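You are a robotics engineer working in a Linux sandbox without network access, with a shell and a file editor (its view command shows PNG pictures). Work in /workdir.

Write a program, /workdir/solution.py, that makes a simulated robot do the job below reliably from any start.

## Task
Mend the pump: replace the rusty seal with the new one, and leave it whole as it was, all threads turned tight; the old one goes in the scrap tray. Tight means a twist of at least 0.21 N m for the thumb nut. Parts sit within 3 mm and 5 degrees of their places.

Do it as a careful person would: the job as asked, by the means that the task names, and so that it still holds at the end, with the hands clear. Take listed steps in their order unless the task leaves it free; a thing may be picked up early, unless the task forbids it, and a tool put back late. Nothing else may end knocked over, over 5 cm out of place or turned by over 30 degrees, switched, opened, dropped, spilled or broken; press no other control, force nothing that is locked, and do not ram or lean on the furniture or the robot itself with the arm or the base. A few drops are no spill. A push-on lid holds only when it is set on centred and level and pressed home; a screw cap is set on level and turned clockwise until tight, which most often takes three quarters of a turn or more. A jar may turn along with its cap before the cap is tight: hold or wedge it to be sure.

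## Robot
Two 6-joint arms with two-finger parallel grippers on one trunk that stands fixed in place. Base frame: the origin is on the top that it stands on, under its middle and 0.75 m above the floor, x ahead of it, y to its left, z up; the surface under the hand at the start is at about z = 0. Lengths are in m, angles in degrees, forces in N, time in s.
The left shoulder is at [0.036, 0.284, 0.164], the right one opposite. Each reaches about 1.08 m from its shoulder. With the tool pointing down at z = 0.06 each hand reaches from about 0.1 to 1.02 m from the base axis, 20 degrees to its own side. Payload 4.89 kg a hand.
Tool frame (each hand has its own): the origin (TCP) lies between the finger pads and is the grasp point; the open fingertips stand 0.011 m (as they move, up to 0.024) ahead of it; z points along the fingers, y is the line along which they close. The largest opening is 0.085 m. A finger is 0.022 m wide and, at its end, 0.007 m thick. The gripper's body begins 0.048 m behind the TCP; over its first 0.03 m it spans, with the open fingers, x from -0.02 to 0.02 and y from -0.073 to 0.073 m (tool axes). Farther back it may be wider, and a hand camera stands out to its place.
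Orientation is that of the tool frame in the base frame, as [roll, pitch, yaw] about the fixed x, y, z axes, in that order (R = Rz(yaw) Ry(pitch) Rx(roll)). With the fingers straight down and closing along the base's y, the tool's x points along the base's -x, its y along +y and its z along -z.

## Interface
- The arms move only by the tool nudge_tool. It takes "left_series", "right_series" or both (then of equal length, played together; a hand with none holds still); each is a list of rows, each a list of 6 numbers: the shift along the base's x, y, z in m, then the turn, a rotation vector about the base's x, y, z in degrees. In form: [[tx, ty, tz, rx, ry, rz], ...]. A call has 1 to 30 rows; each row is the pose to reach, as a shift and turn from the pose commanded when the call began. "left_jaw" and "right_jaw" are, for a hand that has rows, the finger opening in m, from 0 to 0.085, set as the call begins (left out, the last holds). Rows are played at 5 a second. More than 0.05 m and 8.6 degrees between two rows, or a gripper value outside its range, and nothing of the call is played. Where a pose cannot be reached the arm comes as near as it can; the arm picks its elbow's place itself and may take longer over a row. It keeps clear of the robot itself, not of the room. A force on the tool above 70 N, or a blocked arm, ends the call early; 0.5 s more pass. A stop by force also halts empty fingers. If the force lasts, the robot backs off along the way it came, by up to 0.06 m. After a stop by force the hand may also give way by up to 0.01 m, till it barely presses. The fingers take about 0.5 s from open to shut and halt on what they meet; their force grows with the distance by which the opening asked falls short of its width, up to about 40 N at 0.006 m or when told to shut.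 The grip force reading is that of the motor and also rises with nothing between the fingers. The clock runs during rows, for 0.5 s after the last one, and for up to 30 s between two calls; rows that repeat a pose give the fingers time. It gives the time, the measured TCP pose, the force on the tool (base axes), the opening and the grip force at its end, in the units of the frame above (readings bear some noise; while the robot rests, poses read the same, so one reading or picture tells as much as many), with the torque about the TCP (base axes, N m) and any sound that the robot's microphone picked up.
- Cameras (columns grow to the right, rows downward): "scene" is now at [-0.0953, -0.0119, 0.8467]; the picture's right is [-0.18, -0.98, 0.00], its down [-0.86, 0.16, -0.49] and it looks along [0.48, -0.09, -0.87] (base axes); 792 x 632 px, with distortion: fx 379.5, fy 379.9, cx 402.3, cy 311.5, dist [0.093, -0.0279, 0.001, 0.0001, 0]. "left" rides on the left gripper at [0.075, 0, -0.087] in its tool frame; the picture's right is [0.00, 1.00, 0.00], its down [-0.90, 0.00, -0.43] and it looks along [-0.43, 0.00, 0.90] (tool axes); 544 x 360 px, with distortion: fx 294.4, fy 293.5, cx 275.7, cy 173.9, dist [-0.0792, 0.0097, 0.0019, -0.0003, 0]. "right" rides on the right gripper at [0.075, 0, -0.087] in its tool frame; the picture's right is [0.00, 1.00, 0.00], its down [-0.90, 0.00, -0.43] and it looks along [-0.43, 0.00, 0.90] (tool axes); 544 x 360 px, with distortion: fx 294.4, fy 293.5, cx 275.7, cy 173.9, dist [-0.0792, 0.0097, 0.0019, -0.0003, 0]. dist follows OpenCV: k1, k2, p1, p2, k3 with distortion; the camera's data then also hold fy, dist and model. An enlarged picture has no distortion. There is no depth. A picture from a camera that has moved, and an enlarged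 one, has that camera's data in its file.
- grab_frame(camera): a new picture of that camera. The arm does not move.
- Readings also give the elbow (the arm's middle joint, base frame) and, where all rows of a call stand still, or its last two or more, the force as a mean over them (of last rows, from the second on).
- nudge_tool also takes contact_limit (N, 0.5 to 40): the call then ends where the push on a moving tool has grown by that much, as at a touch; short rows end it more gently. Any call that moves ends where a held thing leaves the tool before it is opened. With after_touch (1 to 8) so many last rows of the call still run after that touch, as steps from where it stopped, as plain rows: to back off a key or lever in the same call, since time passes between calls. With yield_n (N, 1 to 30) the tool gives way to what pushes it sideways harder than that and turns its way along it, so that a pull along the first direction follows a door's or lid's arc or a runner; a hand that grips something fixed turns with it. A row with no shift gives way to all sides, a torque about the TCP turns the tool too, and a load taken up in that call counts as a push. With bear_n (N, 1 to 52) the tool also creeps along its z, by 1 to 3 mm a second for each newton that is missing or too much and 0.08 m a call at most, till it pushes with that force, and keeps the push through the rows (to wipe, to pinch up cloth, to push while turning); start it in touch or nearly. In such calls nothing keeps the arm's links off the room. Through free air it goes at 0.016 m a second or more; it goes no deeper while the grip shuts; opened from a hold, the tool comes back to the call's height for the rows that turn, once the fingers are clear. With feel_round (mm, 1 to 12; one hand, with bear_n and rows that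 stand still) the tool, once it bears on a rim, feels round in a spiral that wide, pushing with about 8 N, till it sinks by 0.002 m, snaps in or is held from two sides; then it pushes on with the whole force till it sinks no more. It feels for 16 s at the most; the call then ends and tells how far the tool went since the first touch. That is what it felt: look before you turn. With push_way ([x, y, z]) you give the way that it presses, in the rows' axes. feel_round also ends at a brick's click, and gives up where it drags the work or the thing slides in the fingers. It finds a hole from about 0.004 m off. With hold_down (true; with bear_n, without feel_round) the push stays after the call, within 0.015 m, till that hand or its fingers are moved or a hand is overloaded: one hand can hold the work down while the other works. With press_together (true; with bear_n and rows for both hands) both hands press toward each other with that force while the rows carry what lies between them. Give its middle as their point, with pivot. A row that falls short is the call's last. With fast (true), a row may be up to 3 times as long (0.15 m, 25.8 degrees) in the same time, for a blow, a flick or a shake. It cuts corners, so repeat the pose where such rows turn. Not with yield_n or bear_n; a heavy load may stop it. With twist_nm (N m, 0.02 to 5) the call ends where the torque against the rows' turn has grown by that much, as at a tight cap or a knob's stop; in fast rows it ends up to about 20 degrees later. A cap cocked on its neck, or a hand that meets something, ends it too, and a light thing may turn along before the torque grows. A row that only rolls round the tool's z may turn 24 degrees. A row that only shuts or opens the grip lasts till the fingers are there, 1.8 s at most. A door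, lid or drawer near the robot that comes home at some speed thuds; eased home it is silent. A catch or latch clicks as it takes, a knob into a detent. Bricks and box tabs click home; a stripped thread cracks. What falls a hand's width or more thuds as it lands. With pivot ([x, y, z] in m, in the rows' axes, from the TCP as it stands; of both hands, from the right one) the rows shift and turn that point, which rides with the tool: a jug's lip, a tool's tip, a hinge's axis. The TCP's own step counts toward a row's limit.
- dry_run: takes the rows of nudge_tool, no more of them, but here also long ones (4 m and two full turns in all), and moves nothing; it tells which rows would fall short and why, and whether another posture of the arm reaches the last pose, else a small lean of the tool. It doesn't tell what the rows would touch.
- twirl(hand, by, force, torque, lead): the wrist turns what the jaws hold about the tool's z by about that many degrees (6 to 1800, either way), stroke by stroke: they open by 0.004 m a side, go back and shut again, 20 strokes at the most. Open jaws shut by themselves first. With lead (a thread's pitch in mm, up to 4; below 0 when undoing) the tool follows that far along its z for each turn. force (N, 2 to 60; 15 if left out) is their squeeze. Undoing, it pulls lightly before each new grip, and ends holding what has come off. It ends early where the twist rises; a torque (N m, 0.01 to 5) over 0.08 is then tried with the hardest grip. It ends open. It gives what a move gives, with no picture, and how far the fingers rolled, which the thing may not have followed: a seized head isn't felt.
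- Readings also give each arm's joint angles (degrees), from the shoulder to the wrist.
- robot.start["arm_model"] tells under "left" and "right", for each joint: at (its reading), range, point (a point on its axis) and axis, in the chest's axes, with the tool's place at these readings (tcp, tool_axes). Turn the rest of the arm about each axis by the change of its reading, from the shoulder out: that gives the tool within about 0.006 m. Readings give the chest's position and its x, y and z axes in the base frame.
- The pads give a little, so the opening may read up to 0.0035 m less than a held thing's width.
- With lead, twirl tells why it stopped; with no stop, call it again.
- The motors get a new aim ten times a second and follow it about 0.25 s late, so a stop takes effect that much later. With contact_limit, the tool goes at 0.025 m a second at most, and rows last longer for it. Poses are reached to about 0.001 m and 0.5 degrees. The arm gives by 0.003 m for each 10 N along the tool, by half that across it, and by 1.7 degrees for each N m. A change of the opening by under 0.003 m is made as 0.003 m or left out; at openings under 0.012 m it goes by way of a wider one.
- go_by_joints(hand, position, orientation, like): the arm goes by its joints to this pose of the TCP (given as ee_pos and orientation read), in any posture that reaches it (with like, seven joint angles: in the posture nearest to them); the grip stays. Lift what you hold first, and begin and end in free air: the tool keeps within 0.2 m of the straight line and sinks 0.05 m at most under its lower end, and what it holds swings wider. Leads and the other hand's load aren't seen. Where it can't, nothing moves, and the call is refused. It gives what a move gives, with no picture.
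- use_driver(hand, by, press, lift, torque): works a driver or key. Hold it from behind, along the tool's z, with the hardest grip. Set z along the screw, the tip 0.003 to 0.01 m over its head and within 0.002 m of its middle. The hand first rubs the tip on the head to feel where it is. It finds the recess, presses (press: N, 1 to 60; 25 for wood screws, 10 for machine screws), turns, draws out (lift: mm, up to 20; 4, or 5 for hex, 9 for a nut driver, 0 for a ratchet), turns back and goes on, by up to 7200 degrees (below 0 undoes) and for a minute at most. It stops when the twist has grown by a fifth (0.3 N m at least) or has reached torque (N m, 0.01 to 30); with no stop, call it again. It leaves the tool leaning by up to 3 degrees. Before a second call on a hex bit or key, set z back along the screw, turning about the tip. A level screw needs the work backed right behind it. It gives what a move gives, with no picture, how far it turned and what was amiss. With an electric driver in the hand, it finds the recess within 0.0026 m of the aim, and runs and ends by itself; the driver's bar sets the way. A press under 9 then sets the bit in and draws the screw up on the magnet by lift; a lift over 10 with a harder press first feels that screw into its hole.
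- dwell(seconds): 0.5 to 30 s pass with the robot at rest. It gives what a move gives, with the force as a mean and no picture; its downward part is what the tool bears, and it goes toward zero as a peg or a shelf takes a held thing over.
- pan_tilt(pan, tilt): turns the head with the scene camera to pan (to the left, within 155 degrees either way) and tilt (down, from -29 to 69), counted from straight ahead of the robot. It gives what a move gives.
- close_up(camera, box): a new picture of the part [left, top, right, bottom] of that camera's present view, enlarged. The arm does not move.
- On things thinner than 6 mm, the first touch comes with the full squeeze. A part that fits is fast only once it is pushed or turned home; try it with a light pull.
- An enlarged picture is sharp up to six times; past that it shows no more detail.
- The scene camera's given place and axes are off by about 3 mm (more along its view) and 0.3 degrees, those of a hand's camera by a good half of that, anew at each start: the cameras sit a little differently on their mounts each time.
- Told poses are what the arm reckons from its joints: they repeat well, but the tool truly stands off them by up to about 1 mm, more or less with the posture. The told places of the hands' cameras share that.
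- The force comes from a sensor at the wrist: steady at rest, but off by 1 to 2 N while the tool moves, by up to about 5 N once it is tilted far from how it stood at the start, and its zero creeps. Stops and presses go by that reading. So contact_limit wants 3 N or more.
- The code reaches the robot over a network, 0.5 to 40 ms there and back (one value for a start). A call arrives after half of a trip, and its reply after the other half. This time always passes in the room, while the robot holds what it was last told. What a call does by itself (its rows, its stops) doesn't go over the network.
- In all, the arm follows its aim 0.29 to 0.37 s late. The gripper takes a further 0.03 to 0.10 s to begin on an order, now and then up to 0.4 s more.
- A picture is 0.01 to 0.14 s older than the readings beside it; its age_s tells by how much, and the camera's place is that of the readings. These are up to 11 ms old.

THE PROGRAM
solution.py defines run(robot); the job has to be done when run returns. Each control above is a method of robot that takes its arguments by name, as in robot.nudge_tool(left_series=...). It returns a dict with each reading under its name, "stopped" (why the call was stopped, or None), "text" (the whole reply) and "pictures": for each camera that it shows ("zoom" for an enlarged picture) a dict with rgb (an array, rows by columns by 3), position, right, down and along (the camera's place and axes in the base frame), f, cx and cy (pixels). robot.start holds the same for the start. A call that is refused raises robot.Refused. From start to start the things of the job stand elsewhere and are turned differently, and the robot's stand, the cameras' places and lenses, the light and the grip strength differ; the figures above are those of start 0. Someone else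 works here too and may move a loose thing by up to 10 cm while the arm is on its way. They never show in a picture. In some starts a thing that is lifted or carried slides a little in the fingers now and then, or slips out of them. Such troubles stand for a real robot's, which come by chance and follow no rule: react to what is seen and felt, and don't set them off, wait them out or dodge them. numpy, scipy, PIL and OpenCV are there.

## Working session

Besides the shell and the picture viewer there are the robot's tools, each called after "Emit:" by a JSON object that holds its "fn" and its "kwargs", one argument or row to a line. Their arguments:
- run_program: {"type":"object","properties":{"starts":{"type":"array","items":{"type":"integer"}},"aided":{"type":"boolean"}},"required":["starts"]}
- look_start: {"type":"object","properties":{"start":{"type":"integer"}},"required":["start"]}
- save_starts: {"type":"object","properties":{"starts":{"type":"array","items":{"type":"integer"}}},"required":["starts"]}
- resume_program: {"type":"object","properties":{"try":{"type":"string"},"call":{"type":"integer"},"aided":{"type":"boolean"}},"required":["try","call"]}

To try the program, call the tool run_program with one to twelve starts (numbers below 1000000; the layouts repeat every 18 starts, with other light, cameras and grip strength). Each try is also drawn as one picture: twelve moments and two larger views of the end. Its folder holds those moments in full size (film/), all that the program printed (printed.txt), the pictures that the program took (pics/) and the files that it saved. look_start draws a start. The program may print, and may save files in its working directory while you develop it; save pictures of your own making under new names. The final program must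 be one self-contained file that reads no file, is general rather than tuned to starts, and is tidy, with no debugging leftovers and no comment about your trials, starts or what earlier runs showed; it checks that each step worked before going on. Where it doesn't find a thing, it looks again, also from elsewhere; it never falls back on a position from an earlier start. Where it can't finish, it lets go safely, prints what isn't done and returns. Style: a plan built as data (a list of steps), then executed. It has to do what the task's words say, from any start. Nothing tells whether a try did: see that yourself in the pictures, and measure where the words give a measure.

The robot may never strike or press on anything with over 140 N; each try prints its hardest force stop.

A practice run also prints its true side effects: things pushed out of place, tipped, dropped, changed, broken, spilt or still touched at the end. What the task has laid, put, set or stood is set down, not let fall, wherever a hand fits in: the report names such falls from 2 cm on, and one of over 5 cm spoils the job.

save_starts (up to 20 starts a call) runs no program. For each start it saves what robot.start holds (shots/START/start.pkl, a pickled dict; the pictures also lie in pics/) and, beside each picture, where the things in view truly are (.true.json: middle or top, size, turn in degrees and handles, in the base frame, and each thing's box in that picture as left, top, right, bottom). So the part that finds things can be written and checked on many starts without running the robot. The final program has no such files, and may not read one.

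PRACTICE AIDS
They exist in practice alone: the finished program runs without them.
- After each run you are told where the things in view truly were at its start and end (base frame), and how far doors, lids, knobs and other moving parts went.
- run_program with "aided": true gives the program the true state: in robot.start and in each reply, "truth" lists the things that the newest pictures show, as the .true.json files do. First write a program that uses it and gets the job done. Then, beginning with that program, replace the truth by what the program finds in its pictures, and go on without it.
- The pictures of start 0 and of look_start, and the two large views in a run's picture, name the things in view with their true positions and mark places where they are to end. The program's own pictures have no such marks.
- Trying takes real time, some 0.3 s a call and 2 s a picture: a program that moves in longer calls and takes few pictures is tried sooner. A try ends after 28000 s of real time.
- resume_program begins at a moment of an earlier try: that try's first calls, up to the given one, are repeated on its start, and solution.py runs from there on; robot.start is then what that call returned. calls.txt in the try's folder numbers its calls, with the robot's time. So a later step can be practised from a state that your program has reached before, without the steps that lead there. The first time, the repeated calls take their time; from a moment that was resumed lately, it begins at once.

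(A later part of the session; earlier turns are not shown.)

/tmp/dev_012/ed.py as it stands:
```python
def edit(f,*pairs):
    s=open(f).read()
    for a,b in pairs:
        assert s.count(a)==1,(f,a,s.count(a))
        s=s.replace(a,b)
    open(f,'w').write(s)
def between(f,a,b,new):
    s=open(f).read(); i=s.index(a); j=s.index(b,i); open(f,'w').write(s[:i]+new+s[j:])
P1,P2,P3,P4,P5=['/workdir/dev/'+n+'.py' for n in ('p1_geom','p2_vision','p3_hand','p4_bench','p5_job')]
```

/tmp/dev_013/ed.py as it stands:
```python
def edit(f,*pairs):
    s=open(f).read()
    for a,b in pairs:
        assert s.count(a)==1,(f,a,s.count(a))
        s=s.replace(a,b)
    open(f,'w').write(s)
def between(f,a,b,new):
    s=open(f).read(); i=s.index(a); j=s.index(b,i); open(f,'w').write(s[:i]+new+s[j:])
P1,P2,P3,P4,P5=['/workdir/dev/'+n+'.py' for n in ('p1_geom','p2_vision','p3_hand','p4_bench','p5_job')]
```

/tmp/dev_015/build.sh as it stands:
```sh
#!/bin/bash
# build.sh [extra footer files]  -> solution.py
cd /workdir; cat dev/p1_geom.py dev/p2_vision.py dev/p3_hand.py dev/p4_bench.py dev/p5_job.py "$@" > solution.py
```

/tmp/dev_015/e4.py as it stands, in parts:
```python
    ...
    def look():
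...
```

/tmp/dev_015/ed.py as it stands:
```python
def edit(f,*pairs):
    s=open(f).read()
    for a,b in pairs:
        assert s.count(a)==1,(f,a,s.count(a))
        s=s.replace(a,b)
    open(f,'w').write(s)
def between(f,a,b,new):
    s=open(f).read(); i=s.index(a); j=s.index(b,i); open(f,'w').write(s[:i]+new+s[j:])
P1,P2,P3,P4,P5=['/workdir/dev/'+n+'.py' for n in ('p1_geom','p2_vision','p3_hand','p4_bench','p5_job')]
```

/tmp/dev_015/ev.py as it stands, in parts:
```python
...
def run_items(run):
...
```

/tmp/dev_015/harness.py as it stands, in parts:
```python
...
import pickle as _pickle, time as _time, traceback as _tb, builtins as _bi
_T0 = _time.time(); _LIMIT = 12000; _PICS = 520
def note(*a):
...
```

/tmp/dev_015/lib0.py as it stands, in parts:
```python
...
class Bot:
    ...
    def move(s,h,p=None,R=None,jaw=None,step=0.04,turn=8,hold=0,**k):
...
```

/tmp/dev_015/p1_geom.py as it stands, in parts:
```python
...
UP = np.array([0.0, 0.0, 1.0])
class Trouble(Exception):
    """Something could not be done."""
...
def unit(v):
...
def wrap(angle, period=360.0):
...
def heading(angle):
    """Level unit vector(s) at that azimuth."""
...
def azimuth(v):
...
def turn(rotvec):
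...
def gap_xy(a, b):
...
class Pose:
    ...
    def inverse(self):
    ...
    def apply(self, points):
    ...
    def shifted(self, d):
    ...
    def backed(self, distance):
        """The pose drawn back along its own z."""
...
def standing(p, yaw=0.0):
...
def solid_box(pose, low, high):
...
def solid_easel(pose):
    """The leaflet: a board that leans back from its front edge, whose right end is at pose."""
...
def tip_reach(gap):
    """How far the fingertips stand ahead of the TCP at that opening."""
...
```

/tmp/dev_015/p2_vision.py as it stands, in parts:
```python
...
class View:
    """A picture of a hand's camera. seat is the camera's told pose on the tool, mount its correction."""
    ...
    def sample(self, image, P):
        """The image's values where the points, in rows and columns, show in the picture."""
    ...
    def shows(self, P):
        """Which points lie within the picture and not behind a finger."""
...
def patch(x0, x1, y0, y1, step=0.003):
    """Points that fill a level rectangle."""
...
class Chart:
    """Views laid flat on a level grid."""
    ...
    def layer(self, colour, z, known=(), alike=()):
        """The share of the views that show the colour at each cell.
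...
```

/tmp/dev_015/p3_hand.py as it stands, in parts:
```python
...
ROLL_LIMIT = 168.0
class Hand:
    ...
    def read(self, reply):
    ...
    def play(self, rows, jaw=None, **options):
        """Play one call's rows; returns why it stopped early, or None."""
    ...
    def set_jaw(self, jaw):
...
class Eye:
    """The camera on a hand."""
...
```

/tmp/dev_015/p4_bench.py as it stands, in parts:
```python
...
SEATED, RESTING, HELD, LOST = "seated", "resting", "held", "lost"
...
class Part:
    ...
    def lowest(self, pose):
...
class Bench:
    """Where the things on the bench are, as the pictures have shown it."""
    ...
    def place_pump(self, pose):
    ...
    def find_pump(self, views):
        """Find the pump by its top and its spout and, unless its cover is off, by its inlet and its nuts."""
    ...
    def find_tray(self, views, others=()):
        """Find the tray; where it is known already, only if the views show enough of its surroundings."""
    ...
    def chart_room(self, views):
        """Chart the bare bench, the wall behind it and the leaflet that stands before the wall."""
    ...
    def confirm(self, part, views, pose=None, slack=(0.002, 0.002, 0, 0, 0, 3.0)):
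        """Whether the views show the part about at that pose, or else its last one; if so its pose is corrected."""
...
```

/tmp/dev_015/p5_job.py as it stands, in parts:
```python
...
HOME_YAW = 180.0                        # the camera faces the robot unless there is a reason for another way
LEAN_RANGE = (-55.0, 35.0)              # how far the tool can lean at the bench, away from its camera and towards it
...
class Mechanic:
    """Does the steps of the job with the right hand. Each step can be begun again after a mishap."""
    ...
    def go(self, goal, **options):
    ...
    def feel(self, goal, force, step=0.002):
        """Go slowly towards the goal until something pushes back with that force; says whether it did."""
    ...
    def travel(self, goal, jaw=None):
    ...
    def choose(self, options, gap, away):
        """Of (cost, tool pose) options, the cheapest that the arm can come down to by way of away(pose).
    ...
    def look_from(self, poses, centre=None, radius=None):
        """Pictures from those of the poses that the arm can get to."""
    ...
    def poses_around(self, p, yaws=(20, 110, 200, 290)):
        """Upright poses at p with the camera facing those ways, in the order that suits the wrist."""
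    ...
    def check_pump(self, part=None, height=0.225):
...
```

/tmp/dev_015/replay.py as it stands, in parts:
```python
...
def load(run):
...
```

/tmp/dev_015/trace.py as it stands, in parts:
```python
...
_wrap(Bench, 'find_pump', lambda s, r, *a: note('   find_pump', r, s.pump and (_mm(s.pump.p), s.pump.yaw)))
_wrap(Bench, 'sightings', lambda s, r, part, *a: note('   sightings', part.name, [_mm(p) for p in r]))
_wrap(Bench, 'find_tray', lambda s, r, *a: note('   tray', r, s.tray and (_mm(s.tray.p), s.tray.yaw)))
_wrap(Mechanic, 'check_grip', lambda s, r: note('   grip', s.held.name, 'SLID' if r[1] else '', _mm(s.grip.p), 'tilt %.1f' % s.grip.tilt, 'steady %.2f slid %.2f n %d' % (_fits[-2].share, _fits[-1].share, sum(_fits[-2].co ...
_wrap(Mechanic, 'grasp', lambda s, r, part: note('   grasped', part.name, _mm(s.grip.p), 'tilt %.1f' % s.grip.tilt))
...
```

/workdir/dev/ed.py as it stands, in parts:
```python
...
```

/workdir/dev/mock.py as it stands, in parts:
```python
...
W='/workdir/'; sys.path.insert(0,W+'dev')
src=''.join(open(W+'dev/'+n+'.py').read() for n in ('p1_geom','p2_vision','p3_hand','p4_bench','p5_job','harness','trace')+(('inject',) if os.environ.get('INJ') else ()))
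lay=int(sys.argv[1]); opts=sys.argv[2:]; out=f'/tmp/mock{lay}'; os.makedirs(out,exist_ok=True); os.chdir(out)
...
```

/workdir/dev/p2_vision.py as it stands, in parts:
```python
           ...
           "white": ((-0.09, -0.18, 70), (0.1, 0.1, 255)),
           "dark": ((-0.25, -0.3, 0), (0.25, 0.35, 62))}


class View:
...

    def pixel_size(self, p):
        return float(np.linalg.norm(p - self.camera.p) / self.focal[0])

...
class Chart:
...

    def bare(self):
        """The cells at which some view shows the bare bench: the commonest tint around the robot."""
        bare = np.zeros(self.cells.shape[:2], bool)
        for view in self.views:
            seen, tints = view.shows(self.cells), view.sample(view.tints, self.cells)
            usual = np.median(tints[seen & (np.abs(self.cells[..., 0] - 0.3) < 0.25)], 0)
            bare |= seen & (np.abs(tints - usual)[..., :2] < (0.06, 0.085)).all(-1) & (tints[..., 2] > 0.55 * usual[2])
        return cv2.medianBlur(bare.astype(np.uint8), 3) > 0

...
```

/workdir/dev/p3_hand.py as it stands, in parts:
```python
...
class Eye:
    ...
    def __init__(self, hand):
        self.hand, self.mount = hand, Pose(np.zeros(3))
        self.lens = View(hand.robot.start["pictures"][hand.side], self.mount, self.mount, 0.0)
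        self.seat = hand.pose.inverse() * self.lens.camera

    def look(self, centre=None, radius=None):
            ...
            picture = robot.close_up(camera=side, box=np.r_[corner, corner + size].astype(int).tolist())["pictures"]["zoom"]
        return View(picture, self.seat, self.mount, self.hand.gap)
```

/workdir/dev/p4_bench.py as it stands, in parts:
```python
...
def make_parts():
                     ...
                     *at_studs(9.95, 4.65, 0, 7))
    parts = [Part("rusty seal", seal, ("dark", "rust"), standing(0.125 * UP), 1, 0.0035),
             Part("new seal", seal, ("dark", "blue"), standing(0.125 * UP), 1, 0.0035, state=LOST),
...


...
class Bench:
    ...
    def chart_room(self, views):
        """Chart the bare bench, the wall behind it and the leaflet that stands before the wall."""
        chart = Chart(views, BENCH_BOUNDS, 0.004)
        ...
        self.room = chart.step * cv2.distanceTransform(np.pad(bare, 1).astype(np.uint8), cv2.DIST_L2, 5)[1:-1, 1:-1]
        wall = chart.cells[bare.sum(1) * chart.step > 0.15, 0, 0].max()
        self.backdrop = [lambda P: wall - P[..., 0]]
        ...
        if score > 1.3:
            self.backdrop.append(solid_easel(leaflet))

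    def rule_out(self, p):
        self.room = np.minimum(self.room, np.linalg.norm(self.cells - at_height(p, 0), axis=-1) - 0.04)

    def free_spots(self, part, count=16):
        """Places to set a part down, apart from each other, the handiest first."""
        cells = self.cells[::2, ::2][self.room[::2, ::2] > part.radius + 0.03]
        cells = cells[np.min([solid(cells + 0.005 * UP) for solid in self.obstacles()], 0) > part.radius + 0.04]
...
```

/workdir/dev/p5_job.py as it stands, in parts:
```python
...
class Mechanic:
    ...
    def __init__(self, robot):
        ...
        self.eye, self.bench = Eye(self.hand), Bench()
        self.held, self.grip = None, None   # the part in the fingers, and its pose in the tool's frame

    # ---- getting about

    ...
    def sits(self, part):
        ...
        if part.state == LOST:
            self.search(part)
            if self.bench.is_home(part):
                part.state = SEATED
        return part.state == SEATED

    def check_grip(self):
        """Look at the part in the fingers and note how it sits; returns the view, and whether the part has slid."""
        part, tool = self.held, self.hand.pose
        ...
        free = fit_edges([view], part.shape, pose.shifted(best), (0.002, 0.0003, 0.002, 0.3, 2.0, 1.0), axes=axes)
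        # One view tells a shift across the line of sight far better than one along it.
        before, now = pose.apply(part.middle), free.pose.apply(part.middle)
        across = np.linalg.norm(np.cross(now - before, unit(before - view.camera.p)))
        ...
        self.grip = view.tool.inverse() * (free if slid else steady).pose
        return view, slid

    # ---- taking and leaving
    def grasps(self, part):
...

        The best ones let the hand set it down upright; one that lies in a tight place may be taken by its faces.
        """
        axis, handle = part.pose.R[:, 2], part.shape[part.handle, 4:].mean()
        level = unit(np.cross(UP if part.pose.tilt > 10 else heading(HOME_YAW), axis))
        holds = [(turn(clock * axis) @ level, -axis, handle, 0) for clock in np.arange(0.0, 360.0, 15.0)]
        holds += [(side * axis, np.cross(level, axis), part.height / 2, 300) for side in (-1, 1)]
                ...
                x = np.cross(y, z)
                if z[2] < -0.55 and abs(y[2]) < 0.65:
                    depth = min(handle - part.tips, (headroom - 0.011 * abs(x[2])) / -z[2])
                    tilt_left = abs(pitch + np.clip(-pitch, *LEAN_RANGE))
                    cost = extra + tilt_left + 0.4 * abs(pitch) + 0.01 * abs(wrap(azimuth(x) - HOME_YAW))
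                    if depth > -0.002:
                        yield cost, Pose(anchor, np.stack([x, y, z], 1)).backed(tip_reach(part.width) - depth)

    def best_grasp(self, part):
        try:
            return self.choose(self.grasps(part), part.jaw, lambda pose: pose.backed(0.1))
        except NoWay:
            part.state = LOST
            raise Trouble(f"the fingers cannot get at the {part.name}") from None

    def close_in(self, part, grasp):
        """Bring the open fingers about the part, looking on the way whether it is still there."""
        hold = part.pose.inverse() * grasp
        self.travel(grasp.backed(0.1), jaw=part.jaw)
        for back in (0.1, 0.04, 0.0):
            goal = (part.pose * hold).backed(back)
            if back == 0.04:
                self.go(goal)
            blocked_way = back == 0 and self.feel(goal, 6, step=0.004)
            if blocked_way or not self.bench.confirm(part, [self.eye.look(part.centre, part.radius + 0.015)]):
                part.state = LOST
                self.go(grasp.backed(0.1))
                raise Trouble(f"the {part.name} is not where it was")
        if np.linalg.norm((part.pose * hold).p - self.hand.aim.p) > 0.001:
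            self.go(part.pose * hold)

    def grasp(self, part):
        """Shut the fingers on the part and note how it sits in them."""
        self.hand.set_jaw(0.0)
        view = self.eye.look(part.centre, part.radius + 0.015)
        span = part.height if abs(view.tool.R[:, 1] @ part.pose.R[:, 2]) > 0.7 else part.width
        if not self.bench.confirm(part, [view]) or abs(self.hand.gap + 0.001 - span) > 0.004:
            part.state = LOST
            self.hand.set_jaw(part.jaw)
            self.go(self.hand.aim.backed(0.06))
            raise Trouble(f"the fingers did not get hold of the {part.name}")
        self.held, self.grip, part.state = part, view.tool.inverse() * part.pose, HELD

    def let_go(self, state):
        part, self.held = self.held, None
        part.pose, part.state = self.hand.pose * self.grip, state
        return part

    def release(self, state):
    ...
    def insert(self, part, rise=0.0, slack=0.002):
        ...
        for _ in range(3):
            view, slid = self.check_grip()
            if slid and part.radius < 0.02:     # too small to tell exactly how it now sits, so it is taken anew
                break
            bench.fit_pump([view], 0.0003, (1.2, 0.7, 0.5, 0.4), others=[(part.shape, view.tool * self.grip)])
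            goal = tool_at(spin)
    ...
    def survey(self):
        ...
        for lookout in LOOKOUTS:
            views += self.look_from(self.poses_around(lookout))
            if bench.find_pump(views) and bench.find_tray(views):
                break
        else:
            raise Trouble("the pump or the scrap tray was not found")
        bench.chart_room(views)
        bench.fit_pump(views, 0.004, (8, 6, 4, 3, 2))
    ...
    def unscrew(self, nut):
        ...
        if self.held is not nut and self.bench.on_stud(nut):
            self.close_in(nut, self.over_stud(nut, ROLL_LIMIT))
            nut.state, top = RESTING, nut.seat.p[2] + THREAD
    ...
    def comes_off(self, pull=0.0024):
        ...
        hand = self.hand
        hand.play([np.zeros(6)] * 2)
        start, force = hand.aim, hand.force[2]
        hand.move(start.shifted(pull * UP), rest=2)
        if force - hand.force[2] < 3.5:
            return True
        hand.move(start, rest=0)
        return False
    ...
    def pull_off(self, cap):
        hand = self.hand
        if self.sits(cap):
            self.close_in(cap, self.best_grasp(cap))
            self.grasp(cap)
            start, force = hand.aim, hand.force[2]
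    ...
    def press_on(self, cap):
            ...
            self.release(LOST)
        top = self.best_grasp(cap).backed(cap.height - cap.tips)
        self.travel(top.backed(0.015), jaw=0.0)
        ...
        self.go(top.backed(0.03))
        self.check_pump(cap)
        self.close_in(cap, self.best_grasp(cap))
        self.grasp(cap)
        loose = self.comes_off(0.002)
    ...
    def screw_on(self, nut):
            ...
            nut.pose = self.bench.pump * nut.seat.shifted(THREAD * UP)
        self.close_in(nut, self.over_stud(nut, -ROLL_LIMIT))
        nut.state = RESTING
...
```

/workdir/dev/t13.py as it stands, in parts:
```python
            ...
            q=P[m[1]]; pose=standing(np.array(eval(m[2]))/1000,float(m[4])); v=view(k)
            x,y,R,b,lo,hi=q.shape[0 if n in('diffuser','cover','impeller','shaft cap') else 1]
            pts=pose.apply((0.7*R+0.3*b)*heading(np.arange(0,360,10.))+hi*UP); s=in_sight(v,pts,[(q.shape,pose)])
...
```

```bash
cd /workdir; cat > /tmp/e1.py <<'E'
exec(open('/workdir/dev/ed.py').read())
edit(P2,
('''           "dark": ((-0.25, -0.3, 0), (0.25, 0.35, 62))}
''','''           "dark": ((-0.25, -0.3, 0), (0.25, 0.35, 62))}
WOOD = np.array([0.17, -0.29])          # the bench's tint in plain light
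'''),
('''    def bare(self):
        """The cells at which some view shows the bare bench: the commonest tint around the robot."""
        bare = np.zeros(self.cells.shape[:2], bool)
        for view in self.views:
            seen, tints = view.shows(self.cells), view.sample(view.tints, self.cells)
            usual = np.median(tints[seen & (np.abs(self.cells[..., 0] - 0.3) < 0.25)], 0)
            bare |= seen & (np.abs(tints - usual)[..., :2] < (0.06, 0.085)).all(-1) & (tints[..., 2] > 0.55 * usual[2])
''','''    def bare(self):
        """The cells at which some view shows the bare bench."""
        bare = np.zeros(self.cells.shape[:2], bool)
        for view in self.views:
            seen, tints, usual = view.shows(self.cells), view.sample(view.tints, self.cells), view.bench_tint()
            bare |= seen & (np.abs(tints - usual)[..., :2] < (0.06, 0.085)).all(-1) & (tints[..., 2] > 0.55 * usual[2])
'''),
('''    def pixel_size(self, p):
''','''    def bench_tint(self):
        """The commonest tint before the robot."""
        cells = patch(0.05, 0.55, -0.6, 0.6, 0.008)
        return np.median(self.sample(self.tints, cells)[self.shows(cells)], 0)

    def pixel_size(self, p):
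'''))
edit(P3,
('''        self.hand, self.mount = hand, Pose(np.zeros(3))
''','''        self.hand, self.mount, self.cast = hand, Pose(np.zeros(3)), np.zeros(3)
'''),
('''        return View(picture, self.seat, self.mount, self.hand.gap)
''','''        view = View(picture, self.seat, self.mount, self.hand.gap)
        view.tints -= self.cast
        return view

    def balance(self, views):
        """Take the colour cast out of these views and all later ones, going by the bench's wood."""
        cast = np.r_[np.median([view.bench_tint()[:2] for view in views], 0) - WOOD, 0.0]
        cast = np.clip(self.cast + cast, -0.12, 0.12) - self.cast
        self.cast += cast
        for view in views:
            view.tints -= cast
'''))
edit(P4,
('''        """Chart the bare bench, the wall behind it and the leaflet that stands before the wall."""''',
 '''        """Chart the bare bench, the wall behind it, and the leaflet and the labelled box that stand before the wall."""'''),
('bare.sum(1) * chart.step > 0.15','bare.sum(1) * chart.step > 0.25'),
('''            self.backdrop.append(solid_easel(leaflet))
''','''            self.backdrop.append(solid_easel(leaflet))
        white = chart.layer("white", 0.045)
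        label, score = chart.best([(white, patch(-0.006, 0.006, -0.06, 0.06), 1), (white, patch(0.03, 0.07, -0.08, 0.08), -1),
                                   (1 - bare, patch(-0.06, -0.025, -0.08, 0.08), -1)],
                                  np.arange(-30.0, 31.0, 3.0), np.abs(chart.cells[..., 0] - (wall - 0.14)) < 0.07)
        if score > 0.4:
            self.backdrop.append(solid_box(label, (-0.005, -0.1, 0), (0.105, 0.1, 0.072)))
'''))
edit(P5,
('''        self.held, self.grip = None, None   # the part in the fingers, and its pose in the tool's frame
''','''        self.held, self.grip = None, None   # the part in the fingers, and its pose in the tool's frame
        self.misses = []                    # tool poses from which a part could not be taken
'''),
('''        """Look at the part in the fingers and note how it sits; returns the view, and whether the part has slid."""''',
 '''        """Look at the part in the fingers and note how it sits; returns the view, and whether that is known exactly."""'''),
('''        # One view tells a shift across the line of sight far better than one along it.
''','''        # One view tells a shift across the line of sight far better than one along it, above all for a small part.
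'''),
('''        return view, slid
''','''        return view, max(free.share, steady.share) > 0.45 and not (slid and part.radius < 0.02)
'''),
('''            view, slid = self.check_grip()
            if slid and part.radius < 0.02:     # too small to tell exactly how it now sits, so it is taken anew
                break
''','''            view, exact = self.check_grip()
            if not exact:
                break
'''),
('''        The best ones let the hand set it down upright; one that lies in a tight place may be taken by its faces.
''','''        The best ones let the hand set it down upright. In a tight place it may be taken off its middle or by its faces.
'''),
('''                if z[2] < -0.55 and abs(y[2]) < 0.65:
                    depth = min(handle - part.tips, (headroom - 0.011 * abs(x[2])) / -z[2])
                    tilt_left = abs(pitch + np.clip(-pitch, *LEAN_RANGE))
                    cost = extra + tilt_left + 0.4 * abs(pitch) + 0.01 * abs(wrap(azimuth(x) - HOME_YAW))
                    if depth > -0.002:
                        yield cost, Pose(anchor, np.stack([x, y, z], 1)).backed(tip_reach(part.width) - depth)
''','''                if z[2] > -0.55 or abs(y[2]) > 0.65:
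                    continue
                tilt_left = abs(pitch + np.clip(-pitch, *LEAN_RANGE))
                cost = extra + tilt_left + 0.4 * abs(pitch) + 0.01 * abs(wrap(azimuth(x) - HOME_YAW))
                for aside in (0.0, -0.006, 0.006):
                    depth = min(handle - part.tips, (headroom + aside * x[2] - 0.011 * abs(x[2])) / -z[2])
                    if depth > -0.002:
                        pose = Pose(anchor + aside * x, np.stack([x, y, z], 1))
                        yield cost + 10000 * abs(aside), pose.backed(tip_reach(part.width) - depth)
'''))
between(P5,'    def best_grasp(','    def let_go(','''    def best_grasp(self, part):
        """The tool's pose and opening for taking the part; ways like one that has failed come last."""
        def misses(pose):
            return sum(gap_xy(pose.p, miss.p) < 0.02 and pose.R[:, 0] @ miss.R[:, 0] > 0.75 for miss in self.misses)

        options = [(cost + 50 * misses(pose), pose) for cost, pose in self.grasps(part)]
        for jaw in (part.jaw, part.width + 0.005):
            with contextlib.suppress(NoWay):
                return self.choose(options, jaw, lambda pose: pose.backed(0.1)), jaw
        part.state = LOST
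        raise Trouble(f"the fingers cannot get at the {part.name}")

    def close_in(self, part, grasp, jaw):
        """Bring the open fingers about the part, looking on the way whether it is still there."""
        hold = part.pose.inverse() * grasp
        self.travel(grasp.backed(0.1), jaw=jaw)
        for back in (0.1, 0.04, 0.0):
            goal = (part.pose * hold).backed(back)
            if back == 0.04:
                self.go(goal)
            blocked_way = back == 0 and self.feel(goal, 6, step=0.004)
            if blocked_way or not self.bench.confirm(part, [self.eye.look(part.centre, part.radius + 0.015)]):
                self.back_off(part, grasp, "is not where it was")
        if np.linalg.norm((part.pose * hold).p - self.hand.aim.p) > 0.001:
            self.go(part.pose * hold)

    def grasp(self, part):
        """Shut the fingers on the part and note how it sits in them."""
        jaw = self.hand.gap
        self.hand.set_jaw(0.0)
        view = self.eye.look(part.centre, part.radius + 0.015)
        span = part.height if abs(view.tool.R[:, 1] @ part.pose.R[:, 2]) > 0.7 else part.width
        if not self.bench.confirm(part, [view]) or abs(self.hand.gap + 0.001 - span) > 0.004:
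            self.hand.set_jaw(jaw)
            self.back_off(part, self.hand.aim, "did not come between the fingers")
        self.held, self.grip, part.state = part, view.tool.inverse() * part.pose, HELD

    def back_off(self, part, grasp, reason):
        part.state = LOST
        self.misses.append(grasp)
        self.go(grasp.backed(0.1))
        raise Trouble(f"the {part.name} {reason}")

''')
edit(P5,
('''                self.search(part)
            self.close_in(part, self.best_grasp(part))
''','''                self.search(part)
            self.close_in(part, *self.best_grasp(part))
'''),
('''        if self.sits(cap):
            self.close_in(cap, self.best_grasp(cap))
''','''        if self.sits(cap):
            self.close_in(cap, *self.best_grasp(cap))
'''),
('''        self.check_pump(cap)
        self.close_in(cap, self.best_grasp(cap))
''','''        self.check_pump(cap)
        self.close_in(cap, *self.best_grasp(cap))
'''),
('top = self.best_grasp(cap).backed(','top = self.best_grasp(cap)[0].backed('),
('self.over_stud(nut, ROLL_LIMIT))','self.over_stud(nut, ROLL_LIMIT), nut.jaw)'),
('self.over_stud(nut, -ROLL_LIMIT))','self.over_stud(nut, -ROLL_LIMIT), nut.jaw)'),
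('''            views += self.look_from(self.poses_around(lookout))
            if bench.find_pump(views) and bench.find_tray(views):
                break
''','''            views += self.look_from(self.poses_around(lookout))
            if views:
                self.eye.balance(views)
                if bench.find_pump(views) and bench.find_tray(views):
                    break
'''),
('''        hand.play([np.zeros(6)] * 2)
        start, force = hand.aim, hand.force[2]
        hand.move(start.shifted(pull * UP), rest=2)
        if force - hand.force[2] < 3.5:
            return True
''','''        hand.play([np.zeros(6)] * 2)
        start, height = hand.aim, hand.pose.p[2]
        hand.move(start.shifted(pull * UP), rest=2)
        if hand.pose.p[2] > height + 0.0006:
            return True
'''))
edit('/workdir/dev/trace.py',("'SLID' if r[1] else ''","'' if r[1] else 'SLID'"),
("_wrap(Bench, 'sightings'","_wrap(Eye, 'balance', lambda s, r, *a: note('   cast', s.cast.round(3)))\n_wrap(Bench, 'chart_room', lambda s, r, *a: note('   backdrop', len(s.backdrop), [_mm(c.cell_contents.p) for f in s.backdrop for c in f.__closure__ if isinstance(c.cell_contents, Pose)]))\n_wrap(Bench, 'sightings'"))
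E
python /tmp/e1.py && cat > dev/t14.py <<'E'
# chart_room after balance, on recorded runs
import sys; sys.path.insert(0,'/workdir/dev')
exec(open('/workdir/dev/ev.py').read())
import glob
for r in sorted(sum((glob.glob(f'/workdir/runs/{a}_*') for a in sys.argv[1:]),[])):
    view,items=run_items(r.split('/')[-1]); V=[view(k) for k in (1,2,3,4)]
    e=Eye.__new__(Eye); e.cast=np.zeros(3); e.balance(V)
    b=Bench(); sc=[]; _b=Chart.best
    def best(s,*a,**k):
        o=_b(s,*a,**k); sc.append(o); return o
    Chart.best=best; b.find_pump(V); b.find_tray(V); b.chart_room(V); Chart.best=_b
    print(r[-12:],int(r.split('start')[1])%18,e.cast[:2].round(2),'wall %.3f'%b.backdrop[0](np.zeros(3)),*['%s %d %.2f |'%(p.p[:2].round(2),p.yaw,s) for p,s in sc])
E
python dev/t14.py 015 013
```

```text
013_start109 1 [ 0.04 -0.03] wall 0.642 [0.19 0.05] -4 0.84 | [ 0.21 -0.28] 88 0.99 | [0.33 0.15] 0 1.99 | [ 0.51 -0.37] -6 0.94 |
013_start112 4 [-0.02 -0.04] wall 0.646 [0.19 0.1 ] -4 0.83 | [ 0.21 -0.23] 88 0.99 | [0.44 0.06] 18 2.07 | [ 0.51 -0.35] -6 0.92 |
013_start114 6 [ 0.03 -0.02] wall 0.642 [0.19 0.1 ] -4 0.83 | [ 0.21 -0.23] 88 0.99 | [0.35 0.15] -3 2.03 | [ 0.51 -0.34] -6 0.94 |
013_start115 7 [-0.03  0.02] wall 0.642 [0.19 0.1 ] -4 0.83 | [ 0.21 -0.23] 92 0.99 | [0.42 0.13] 15 2.10 | [ 0.51 -0.34] -6 0.86 |
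013_start116 8 [-0.01  0.01] wall 0.642 [0.19 0.1 ] -4 0.84 | [ 0.21 -0.23] 88 0.99 | [0.34 0.23] 12 1.84 | [ 0.51 -0.33] -6 0.93 |
013_start117 9 [-0. -0.] wall 0.642 [0.19 0.1 ] -4 0.82 | [ 0.21 -0.23] 88 0.99 | [0.44 0.13] 3 1.56 | [ 0.51 -0.33] -6 0.92 |
013_start118 10 [ 0.01 -0.01] wall 0.642 [0.19 0.1 ] -4 0.82 | [ 0.2  -0.11] 176 0.98 | [0.39 0.18] 0 1.97 | [ 0.51 -0.34] -6 0.94 |
013_start120 12 [ 0.02 -0.02] wall 0.642 [0.19 0.1 ] -4 0.83 | [ 0.21 -0.23] 88 0.99 | [0.38 0.15] 12 2.10 | [ 0.51 -0.33] -6 0.91 |
013_start121 13 [0.01 0.02] wall 0.642 [0.19 0.15] -4 0.82 | [ 0.2  -0.18] 88 0.97 | [0.31 0.27] 3 1.88 | [ 0.51 -0.29] -6 0.94 |
013_start123 15 [-0.03  0.02] wall 0.642 [0.19 0.15] -4 0.80 | [ 0.08 -0.15] 12 0.89 | [0.4  0.23] 18 1.96 | [ 0.51 -0.29] -6 0.92 |
013_start124 16 [-0.01 -0.  ] wall 0.642 [0.19 0.05] -4 0.84 | [ 0.21 -0.28] 88 0.99 | [0.31 0.01] -3 2.07 | [ 0.51 -0.39] -6 0.91 |
013_start125 17 [-0.03  0.06] wall 0.642 [0.19 0.1 ] -4 0.83 | [ 0.21 -0.23] 88 0.99 | [0.3  0.21] -12 1.99 | [ 0.51 -0.33] -6 0.93 |
015_start198 0 [-0.02  0.05] wall 0.594 [0.15 0.1 ] -4 0.83 | [ 0.15 -0.23] 88 0.98 | [0.27 0.09] 3 2.05 | [ 0.46 -0.33] -6 0.78 |
015_start199 1 [-0.03  0.  ] wall 0.642 [0.2  0.05] -4 0.84 | [ 0.21 -0.28] 92 0.99 | [0.33 0.15] 0 1.98 | [ 0.51 -0.4 ] -6 0.92 |
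015_start200 2 [-0.05  0.07] wall 0.642 [0.19 0.1 ] -4 0.82 | [ 0.17 -0.08] 56 0.93 | [0.31 0.15] -3 2.05 | [ 0.51 -0.35] -6 0.93 |
015_start201 3 [-0.02 -0.01] wall 0.642 [0.2  0.15] -4 0.80 | [ 0.09 -0.12] 12 0.91 | [0.41 0.1 ] 3 1.99 | [ 0.51 -0.27] -6 0.87 |
015_start203 5 [-0.01 -0.02] wall 0.642 [0.19 0.1 ] -4 0.83 | [ 0.22 -0.09] 148 0.97 | [0.38 0.08] 3 2.09 | [ 0.51 -0.33] -6 0.95 |
015_start204 6 [ 0.03 -0.04] wall 0.642 [0.19 0.1 ] -4 0.83 | [ 0.21 -0.23] 92 1.00 | [0.35 0.15] -3 2.02 | [ 0.51 -0.35] -6 0.93 |
015_start205 7 [-0.01  0.02] wall 0.642 [0.2 0.1] -4 0.83 | [ 0.21 -0.23] 88 1.00 | [0.42 0.13] 15 2.11 | [ 0.51 -0.33] -6 0.95 |
015_start208 10 [0.01 0.02] wall 0.642 [0.19 0.1 ] -4 0.82 | [ 0.2  -0.11] 176 0.99 | [0.39 0.18] 0 2.01 | [ 0.51 -0.34] -6 0.94 |
015_start209 11 [ 0.06 -0.04] wall 0.590 [0.15 0.05] -4 0.85 | [ 0.   -0.23] 40 0.96 | [0.28 0.12] 0 1.95 | [ 0.45 -0.39] -6 0.84 |
015_start211 13 [-0.04  0.07] wall 0.638 [0.19 0.15] -4 0.82 | [ 0.21 -0.18] 88 0.98 | [0.3  0.27] 3 1.98 | [ 0.51 -0.29] -6 0.85 |
015_start212 14 [ 0.01 -0.03] wall 0.590 [0.15 0.  ] -4 0.76 | [ 0.21 -0.17] 68 0.99 | [0.24 0.17] -9 2.03 | [ 0.46 -0.43] -6 0.79 |
015_start215 17 [ 0.01 -0.03] wall 0.638 [0.19 0.1 ] -4 0.83 | [ 0.21 -0.23] 92 0.99 | [0.3  0.21] -12 2.03 | [ 0.51 -0.33] -6 0.93 |
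```

```bash
cd /workdir; cat > dev/t15.py <<'E'
# can fallen parts be grasped?
import pickle,time,sys
for n in ('p1_geom','p2_vision','p3_hand','p4_bench','p5_job'): exec(open(f'/workdir/dev/{n}.py').read())
class R:
    Refused=KeyError; start=pickle.load(open('/workdir/shots/0/start.pkl','rb'))
    def dry_run(s,**k): return {}
rng=np.random.default_rng(0)
def setup(off,px=0.195,py=0.1):
    m=Mechanic(R()); b=m.bench; b.place_pump(standing([px,py,0])); b.tray=standing([0.21,-0.23,0],90)
    for n in off: b.parts[n].state=LOST
    return m
def put(q,xy,z,tilt):
    Rm=turn(tilt*heading(rng.uniform(0,360))); q.pose=Pose(np.r_[xy,0]-Rm@q.middle,Rm); q.pose=q.pose.shifted((z-q.lowest(q.pose))*UP); q.state=RESTING
def attempt(m,q):
    t=time.time()
    try: g,j=m.best_grasp(q); l=(g.inverse()*q.pose); return '%s/%d/%d'%('w' if j==q.jaw else 'n',180-g.tilt,1000*l.apply(q.shape[q.handle,4:].mean()*UP)[0])+('f' if abs(l.R[1,2])>.7 else '')
    except Trouble: return 'X(%.0fs)'%(time.time()-t)
allp=['nut 1','nut 2','nut 3','cover','diffuser','shaft cap','impeller','rusty seal']
for name,off,z,rs in (('rusty seal',allp,0.125,(0.018,0.021,0.0238)),('shaft cap',allp[:6],0.149,(0.0215,0.027,0.033))):
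  for tilt in (0,90,180):
    for r in rs:
        out=[]
        for a in (0,100,200,290):
            m=setup(off); q=m.bench.parts[name]; put(q,m.bench.pump.p[:2]+r*heading(a)[:2],z,tilt); out.append(attempt(m,q))
        print(name,tilt,r,*out)
E
time python dev/t15.py
```

```text
rusty seal 0 0.018 n/0/-6 n/9/5 n/9/5 n/9/-6
rusty seal 0 0.021 n/20/-6 X(3s) X(3s) X(3s)
rusty seal 0 0.0238 X(3s) X(3s) X(3s) X(3s)
rusty seal 90 0.018 X(2s) n/10/-6 X(2s) X(2s)
rusty seal 90 0.021 X(2s) X(2s) n/30/-5 X(1s)
rusty seal 90 0.0238 X(2s) X(2s) X(2s) X(2s)
rusty seal 180 0.018 X(0s) X(0s) X(0s) X(0s)
rusty seal 180 0.021 X(0s) X(0s) X(0s) X(0s)
rusty seal 180 0.0238 X(0s) X(0s) X(0s) X(0s)
shaft cap 0 0.0215 w/0/0 w/0/0 w/0/0 w/0/0
shaft cap 0 0.027 w/9/0 w/20/0 w/9/0 w/9/0
shaft cap 0 0.033 w/20/0 w/20/0 w/20/0 w/20/0
shaft cap 90 0.0215 w/9/0f w/0/0f w/24/0 w/0/0f
shaft cap 90 0.027 w/19/6 w/49/0 w/30/0 w/30/6
shaft cap 90 0.033 w/0/0f w/0/0f w/33/0 w/0/0
shaft cap 180 0.0215 X(0s) X(0s) X(0s) X(0s)
shaft cap 180 0.027 X(0s) X(0s) X(0s) X(0s)
shaft cap 180 0.033 X(0s) X(0s) X(0s) X(0s)
real	1m2.742s
user	1m2.888s
sys	0m0.032s
```

```bash
cd /workdir; cat > /tmp/e2.py <<'E'
exec(open('/workdir/dev/ed.py').read())
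edit(P5,('''        level = unit(np.cross(UP if part.pose.tilt > 10 else heading(HOME_YAW), axis))
''','''        outwards = azimuth(part.centre - self.bench.pump.p) if 0.01 < gap_xy(part.centre, self.bench.pump.p) < 0.05 else HOME_YAW
        level = unit(np.cross(UP if 10 < part.pose.tilt < 170 else heading(outwards), axis))
'''),('(0.0, -0.006, 0.006)','(0.0, -0.007, 0.007)'))
E
python /tmp/e2.py; time python dev/t15.py
```

```text
rusty seal 0 0.018 n/0/-7 n/0/7 n/30/0 n/30/0
rusty seal 0 0.021 n/20/-6 X(3s) n/20/6 n/20/-6
rusty seal 0 0.0238 X(3s) X(3s) X(3s) X(3s)
rusty seal 90 0.018 X(2s) n/10/-7 X(2s) X(2s)
rusty seal 90 0.021 X(2s) X(2s) n/30/-6 X(2s)
rusty seal 90 0.0238 X(2s) X(2s) X(2s) X(2s)
rusty seal 180 0.018 n/9/-6 n/0/6 n/9/-6 n/10/-7
rusty seal 180 0.021 n/9/-7 n/9/-7 X(3s) n/9/-7
rusty seal 180 0.0238 X(2s) X(2s) X(2s) X(2s)
shaft cap 0 0.0215 w/0/0 w/0/0 w/0/0 w/0/0
shaft cap 0 0.027 w/9/0 w/9/0 w/9/0 w/9/0
shaft cap 0 0.033 w/20/0 w/20/0 w/20/0 w/20/0
shaft cap 90 0.0215 w/9/0f w/0/0f w/24/0 w/0/0f
shaft cap 90 0.027 w/39/6 w/49/0 w/30/0 w/49/7
shaft cap 90 0.033 w/0/0f w/0/0f w/33/0 w/0/0
shaft cap 180 0.0215 w/30/0 w/29/0 w/30/0 w/30/0
shaft cap 180 0.027 w/29/0 w/30/0 w/30/0 w/30/0
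shaft cap 180 0.033 w/30/0 w/30/0 w/30/0 w/30/0
real	1m34.622s
user	1m34.331s
sys	0m0.052s
```

```bash
cd /workdir; cat > dev/plain.py <<'E'


def print(*a):
    note('PRINT', *a)
    if a not in _said: _bi.print(a[0][:100])
    _said.append(a)
E
sed -i 's/^_T0 = _time.time(); _LIMIT = 12000; _PICS = 520/_T0 = _time.time(); _LIMIT = 13000; _PICS = 560/' dev/harness.py
(python dev/mock.py 4 2>&1 | tail -4) & (python dev/mock.py 2 "move:new seal=45" "slide:cover:2=(4,0,0)" "drop:shaft cap:2=(0.42,-0.21,0,180)" "drop:rusty seal:1=(0.21,0.112,0.125,0)" 2>&1 | tail -9); wait
```

```text
The pump is mended.
sim 1007 s, real 43 s, 149 pictures unused {}
rusty seal [15.0, -330.0, -121.0] False | new seal [0.0, 0.0, 0.0] False | impeller [-0.0, -0.0, 0.0] False | shaft cap [-0.0, 0.0, 0.0] True | diffuser [-0.1, 0.1, 0.0] False | cover [-0.0, -0.0, 0.0] False | nut 1 [0.0, -0.1, 0.0] True | nut 2 [-0.1, -0.0, 0.0] True | nut 3 [-0.1, -0.1, 0.0] True
put the rusty seal in the scrap tray: the rusty seal slipped out of the fingers
put the rusty seal in the scrap tray: the rusty seal did not come between the fingers
fit the new seal: the new seal is not where it was
The pump is mended.
sim 1161 s, real 74 s, 191 pictures unused {'drop:shaft cap:2': '(0.42,-0.21,0,180)'}
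rusty seal [-29.0, -182.0, -121.0] False | new seal [-0.0, 0.1, 0.0] False | impeller [0.0, -0.0, 0.0] False | shaft cap [0.0, 0.0, 0.0] True | diffuser [-0.1, 0.0, 0.0] False | cover [-0.2, -0.0, 0.0] False | nut 1 [-0.0, -0.1, 0.0] True | nut 2 [-0.1, 0.0, 0.0] True | nut 3 [-0.2, -0.1, 0.0] True
```

```bash
cd /workdir; python dev/mock.py 5 "drop:shaft cap:1=(0.42,-0.21,0,180)" "drop:nut 2:2=(0.3,0.0,0,90)" 2>&1 | tail -9; dev/build.sh dev/harness.py dev/trace.py dev/plain.py; python -m py_compile solution.py
```

```text
The pump is mended.
sim 1000 s, real 41 s, 149 pictures unused {'drop:shaft cap:1': '(0.42,-0.21,0,180)', 'drop:nut 2:2': '(0.3,0.0,0,90)'}
rusty seal [-5.0, -210.0, -121.0] False | new seal [0.1, 0.1, 0.0] False | impeller [-0.1, 0.0, 0.0] False | shaft cap [-0.0, 0.0, 0.0] True | diffuser [-0.0, -0.0, 0.0] False | cover [-0.0, 0.0, 0.0] False | nut 1 [-0.0, 0.1, 0.0] True | nut 2 [-0.1, 0.1, 0.0] True | nut 3 [-0.0, -0.0, 0.0] True
```

```bash
cd /workdir; grep -E "STEP|grasped|MOCK|grip " /tmp/mock5/log.txt | cut -c1-130 | sed -n 14,50p
```

```text
   grip diffuser  [-0.0, -0.0, 32.3] tilt 180.0 steady 0.86 slid 0.86 n 310 slid at [-0.1, -0.0, 32.4] world [306.1, -26.0, 49.9] 
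STEP pull off the shaft cap
   grasped shaft cap [0.0, -0.0, 26.5] tilt 180.0
   grip shaft cap  [0.1, 0.0, 26.5] tilt 180.0 steady 0.88 slid 0.89 n 73 slid at [0.4, 0.0, 26.0] world [394.0, -2.0, 50.0] TRUE 
STEP take out the impeller
   grasped impeller [-0.1, 0.0, 34.2] tilt 180.0
   grip impeller  [-0.0, -0.0, 34.2] tilt 180.0 steady 0.87 slid 0.87 n 226 slid at [-0.0, -0.0, 34.3] world [338.0, -234.0, 50.0]
STEP put the rusty seal in the scrap tray
   grasped rusty seal [-0.0, -0.0, 26.5] tilt 180.0
   grip rusty seal  [0.0, -0.0, 26.5] tilt 179.9 steady 0.91 slid 0.92 n 155 slid at [0.2, 0.0, 26.3] world [189.9, -110.0, 54.0] 
STEP fit the new seal
   grasped new seal [-0.0, 0.0, 26.5] tilt 180.0
   grip new seal  [0.1, -0.0, 26.5] tilt 179.9 steady 0.90 slid 0.91 n 155 slid at [0.6, -0.0, 25.8] world [194.8, 100.0, 206.6] T
STEP fit the impeller
   grasped impeller [-0.1, -0.0, 34.2] tilt 180.0
   grip impeller  [-0.0, -0.0, 34.2] tilt 180.0 steady 0.80 slid 0.80 n 226 slid at [-0.0, -0.0, 34.2] world [194.9, 100.0, 206.5]
STEP press on the shaft cap
   grasped shaft cap [-0.0, 0.0, 26.5] tilt 180.0
   grip shaft cap  [-0.0, -0.0, 26.5] tilt 180.0 steady 0.89 slid 0.89 n 73 slid at [0.2, -0.0, 26.1] world [194.9, 100.0, 206.5] 
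MOCK snap
   grasped shaft cap [0.0, 0.0, 26.6] tilt 180.0
STEP fit the diffuser
   grasped diffuser [-0.0, 0.0, 32.2] tilt 180.0
   grip diffuser  [-0.0, 0.1, 32.3] tilt 179.9 steady 0.87 slid 0.87 n 310 slid at [-0.1, 0.1, 32.4] world [195.0, 100.0, 206.4] T
STEP fit the cover
   grasped cover [0.0, 0.0, 52.1] tilt 180.0
   grip cover  [0.0, -0.0, 52.2] tilt 180.0 steady 0.86 slid 0.86 n 629 slid at [0.0, -0.0, 52.2] world [195.0, 100.0, 206.5] TRUE
STEP screw nut 1 tight
   grasped nut 1 [-0.0, 0.0, 27.0] tilt 180.0
   grip nut 1  [0.0, 0.0, 27.0] tilt 179.9 steady 0.95 slid 0.95 n 99 slid at [0.2, 0.0, 26.7] world [257.0, 100.0, 206.5] TRUE [0
STEP screw nut 2 tight
   grasped nut 2 [-0.0, 0.0, 26.9] tilt 180.0
   grip nut 2  [0.0, 0.0, 26.9] tilt 180.0 steady 0.96 slid 0.96 n 100 slid at [0.2, 0.0, 26.7] world [163.9, 153.8, 206.5] TRUE [
STEP screw nut 3 tight
   grasped nut 3 [0.0, -0.0, 26.9] tilt 180.0
   grip nut 3  [0.0, -0.0, 26.9] tilt 179.9 steady 0.94 slid 0.94 n 99 slid at [0.2, -0.0, 26.7] world [164.0, 46.3, 206.5] TRUE [
STEP see that the rusty seal still lies in the tray
```

```bash
cd /workdir; (python dev/mock.py 5 "drop:shaft cap:2=(0.42,-0.21,0,180)" "drop:nut 2:1=(0.3,0.0,0,90)" 2>&1 | tail -9) & (python dev/mock.py 4 "drop:shaft cap:3=(0.44,-0.22,0,180)" 2>&1 | tail -9); wait;  grep -E "STEP|grasped|MOCK|grip " /tmp/mock5/log.txt | grep -A8 "STEP press" | cut -c1-130 | head -30
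```

```text
press on the shaft cap: the shaft cap slipped out of the fingers
The pump is mended.
sim 1121 s, real 53 s, 177 pictures unused {}
rusty seal [15.0, -330.0, -121.0] False | new seal [0.0, 0.0, 0.0] False | impeller [-0.0, -0.0, 0.0] False | shaft cap [0.0, 0.0, 0.0] True | diffuser [-0.2, 0.0, 0.0] False | cover [-0.1, 0.0, 0.0] False | nut 1 [0.0, -0.0, 0.0] True | nut 2 [-0.1, -0.0, 0.0] True | nut 3 [-0.1, -0.1, 0.0] True
screw nut 2 tight: the nut 2 slipped out of the fingers
The pump is mended.
sim 1090 s, real 56 s, 171 pictures unused {'drop:shaft cap:2': '(0.42,-0.21,0,180)'}
rusty seal [-5.0, -210.0, -121.0] False | new seal [0.1, 0.1, 0.0] False | impeller [-0.1, 0.0, 0.0] False | shaft cap [-0.0, 0.0, 0.0] True | diffuser [-0.0, -0.0, 0.0] False | cover [-0.0, 0.0, 0.0] False | nut 1 [-0.0, 0.1, 0.0] True | nut 2 [-0.1, 0.1, 0.0] True | nut 3 [-0.1, -0.1, 0.0] True
STEP press on the shaft cap
   grasped shaft cap [-0.0, 0.0, 26.5] tilt 180.0
   grip shaft cap  [-0.0, -0.0, 26.5] tilt 180.0 steady 0.89 slid 0.89 n 73 slid at [0.2, -0.0, 26.1] world [194.9, 100.0, 206.5] 
MOCK snap
   grasped shaft cap [0.0, 0.0, 26.6] tilt 180.0
STEP fit the diffuser
   grasped diffuser [-0.0, 0.0, 32.2] tilt 180.0
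   grip diffuser  [-0.0, 0.1, 32.3] tilt 179.9 steady 0.87 slid 0.87 n 310 slid at [-0.1, 0.1, 32.4] world [195.0, 100.0, 206.4] T
STEP fit the cover
```

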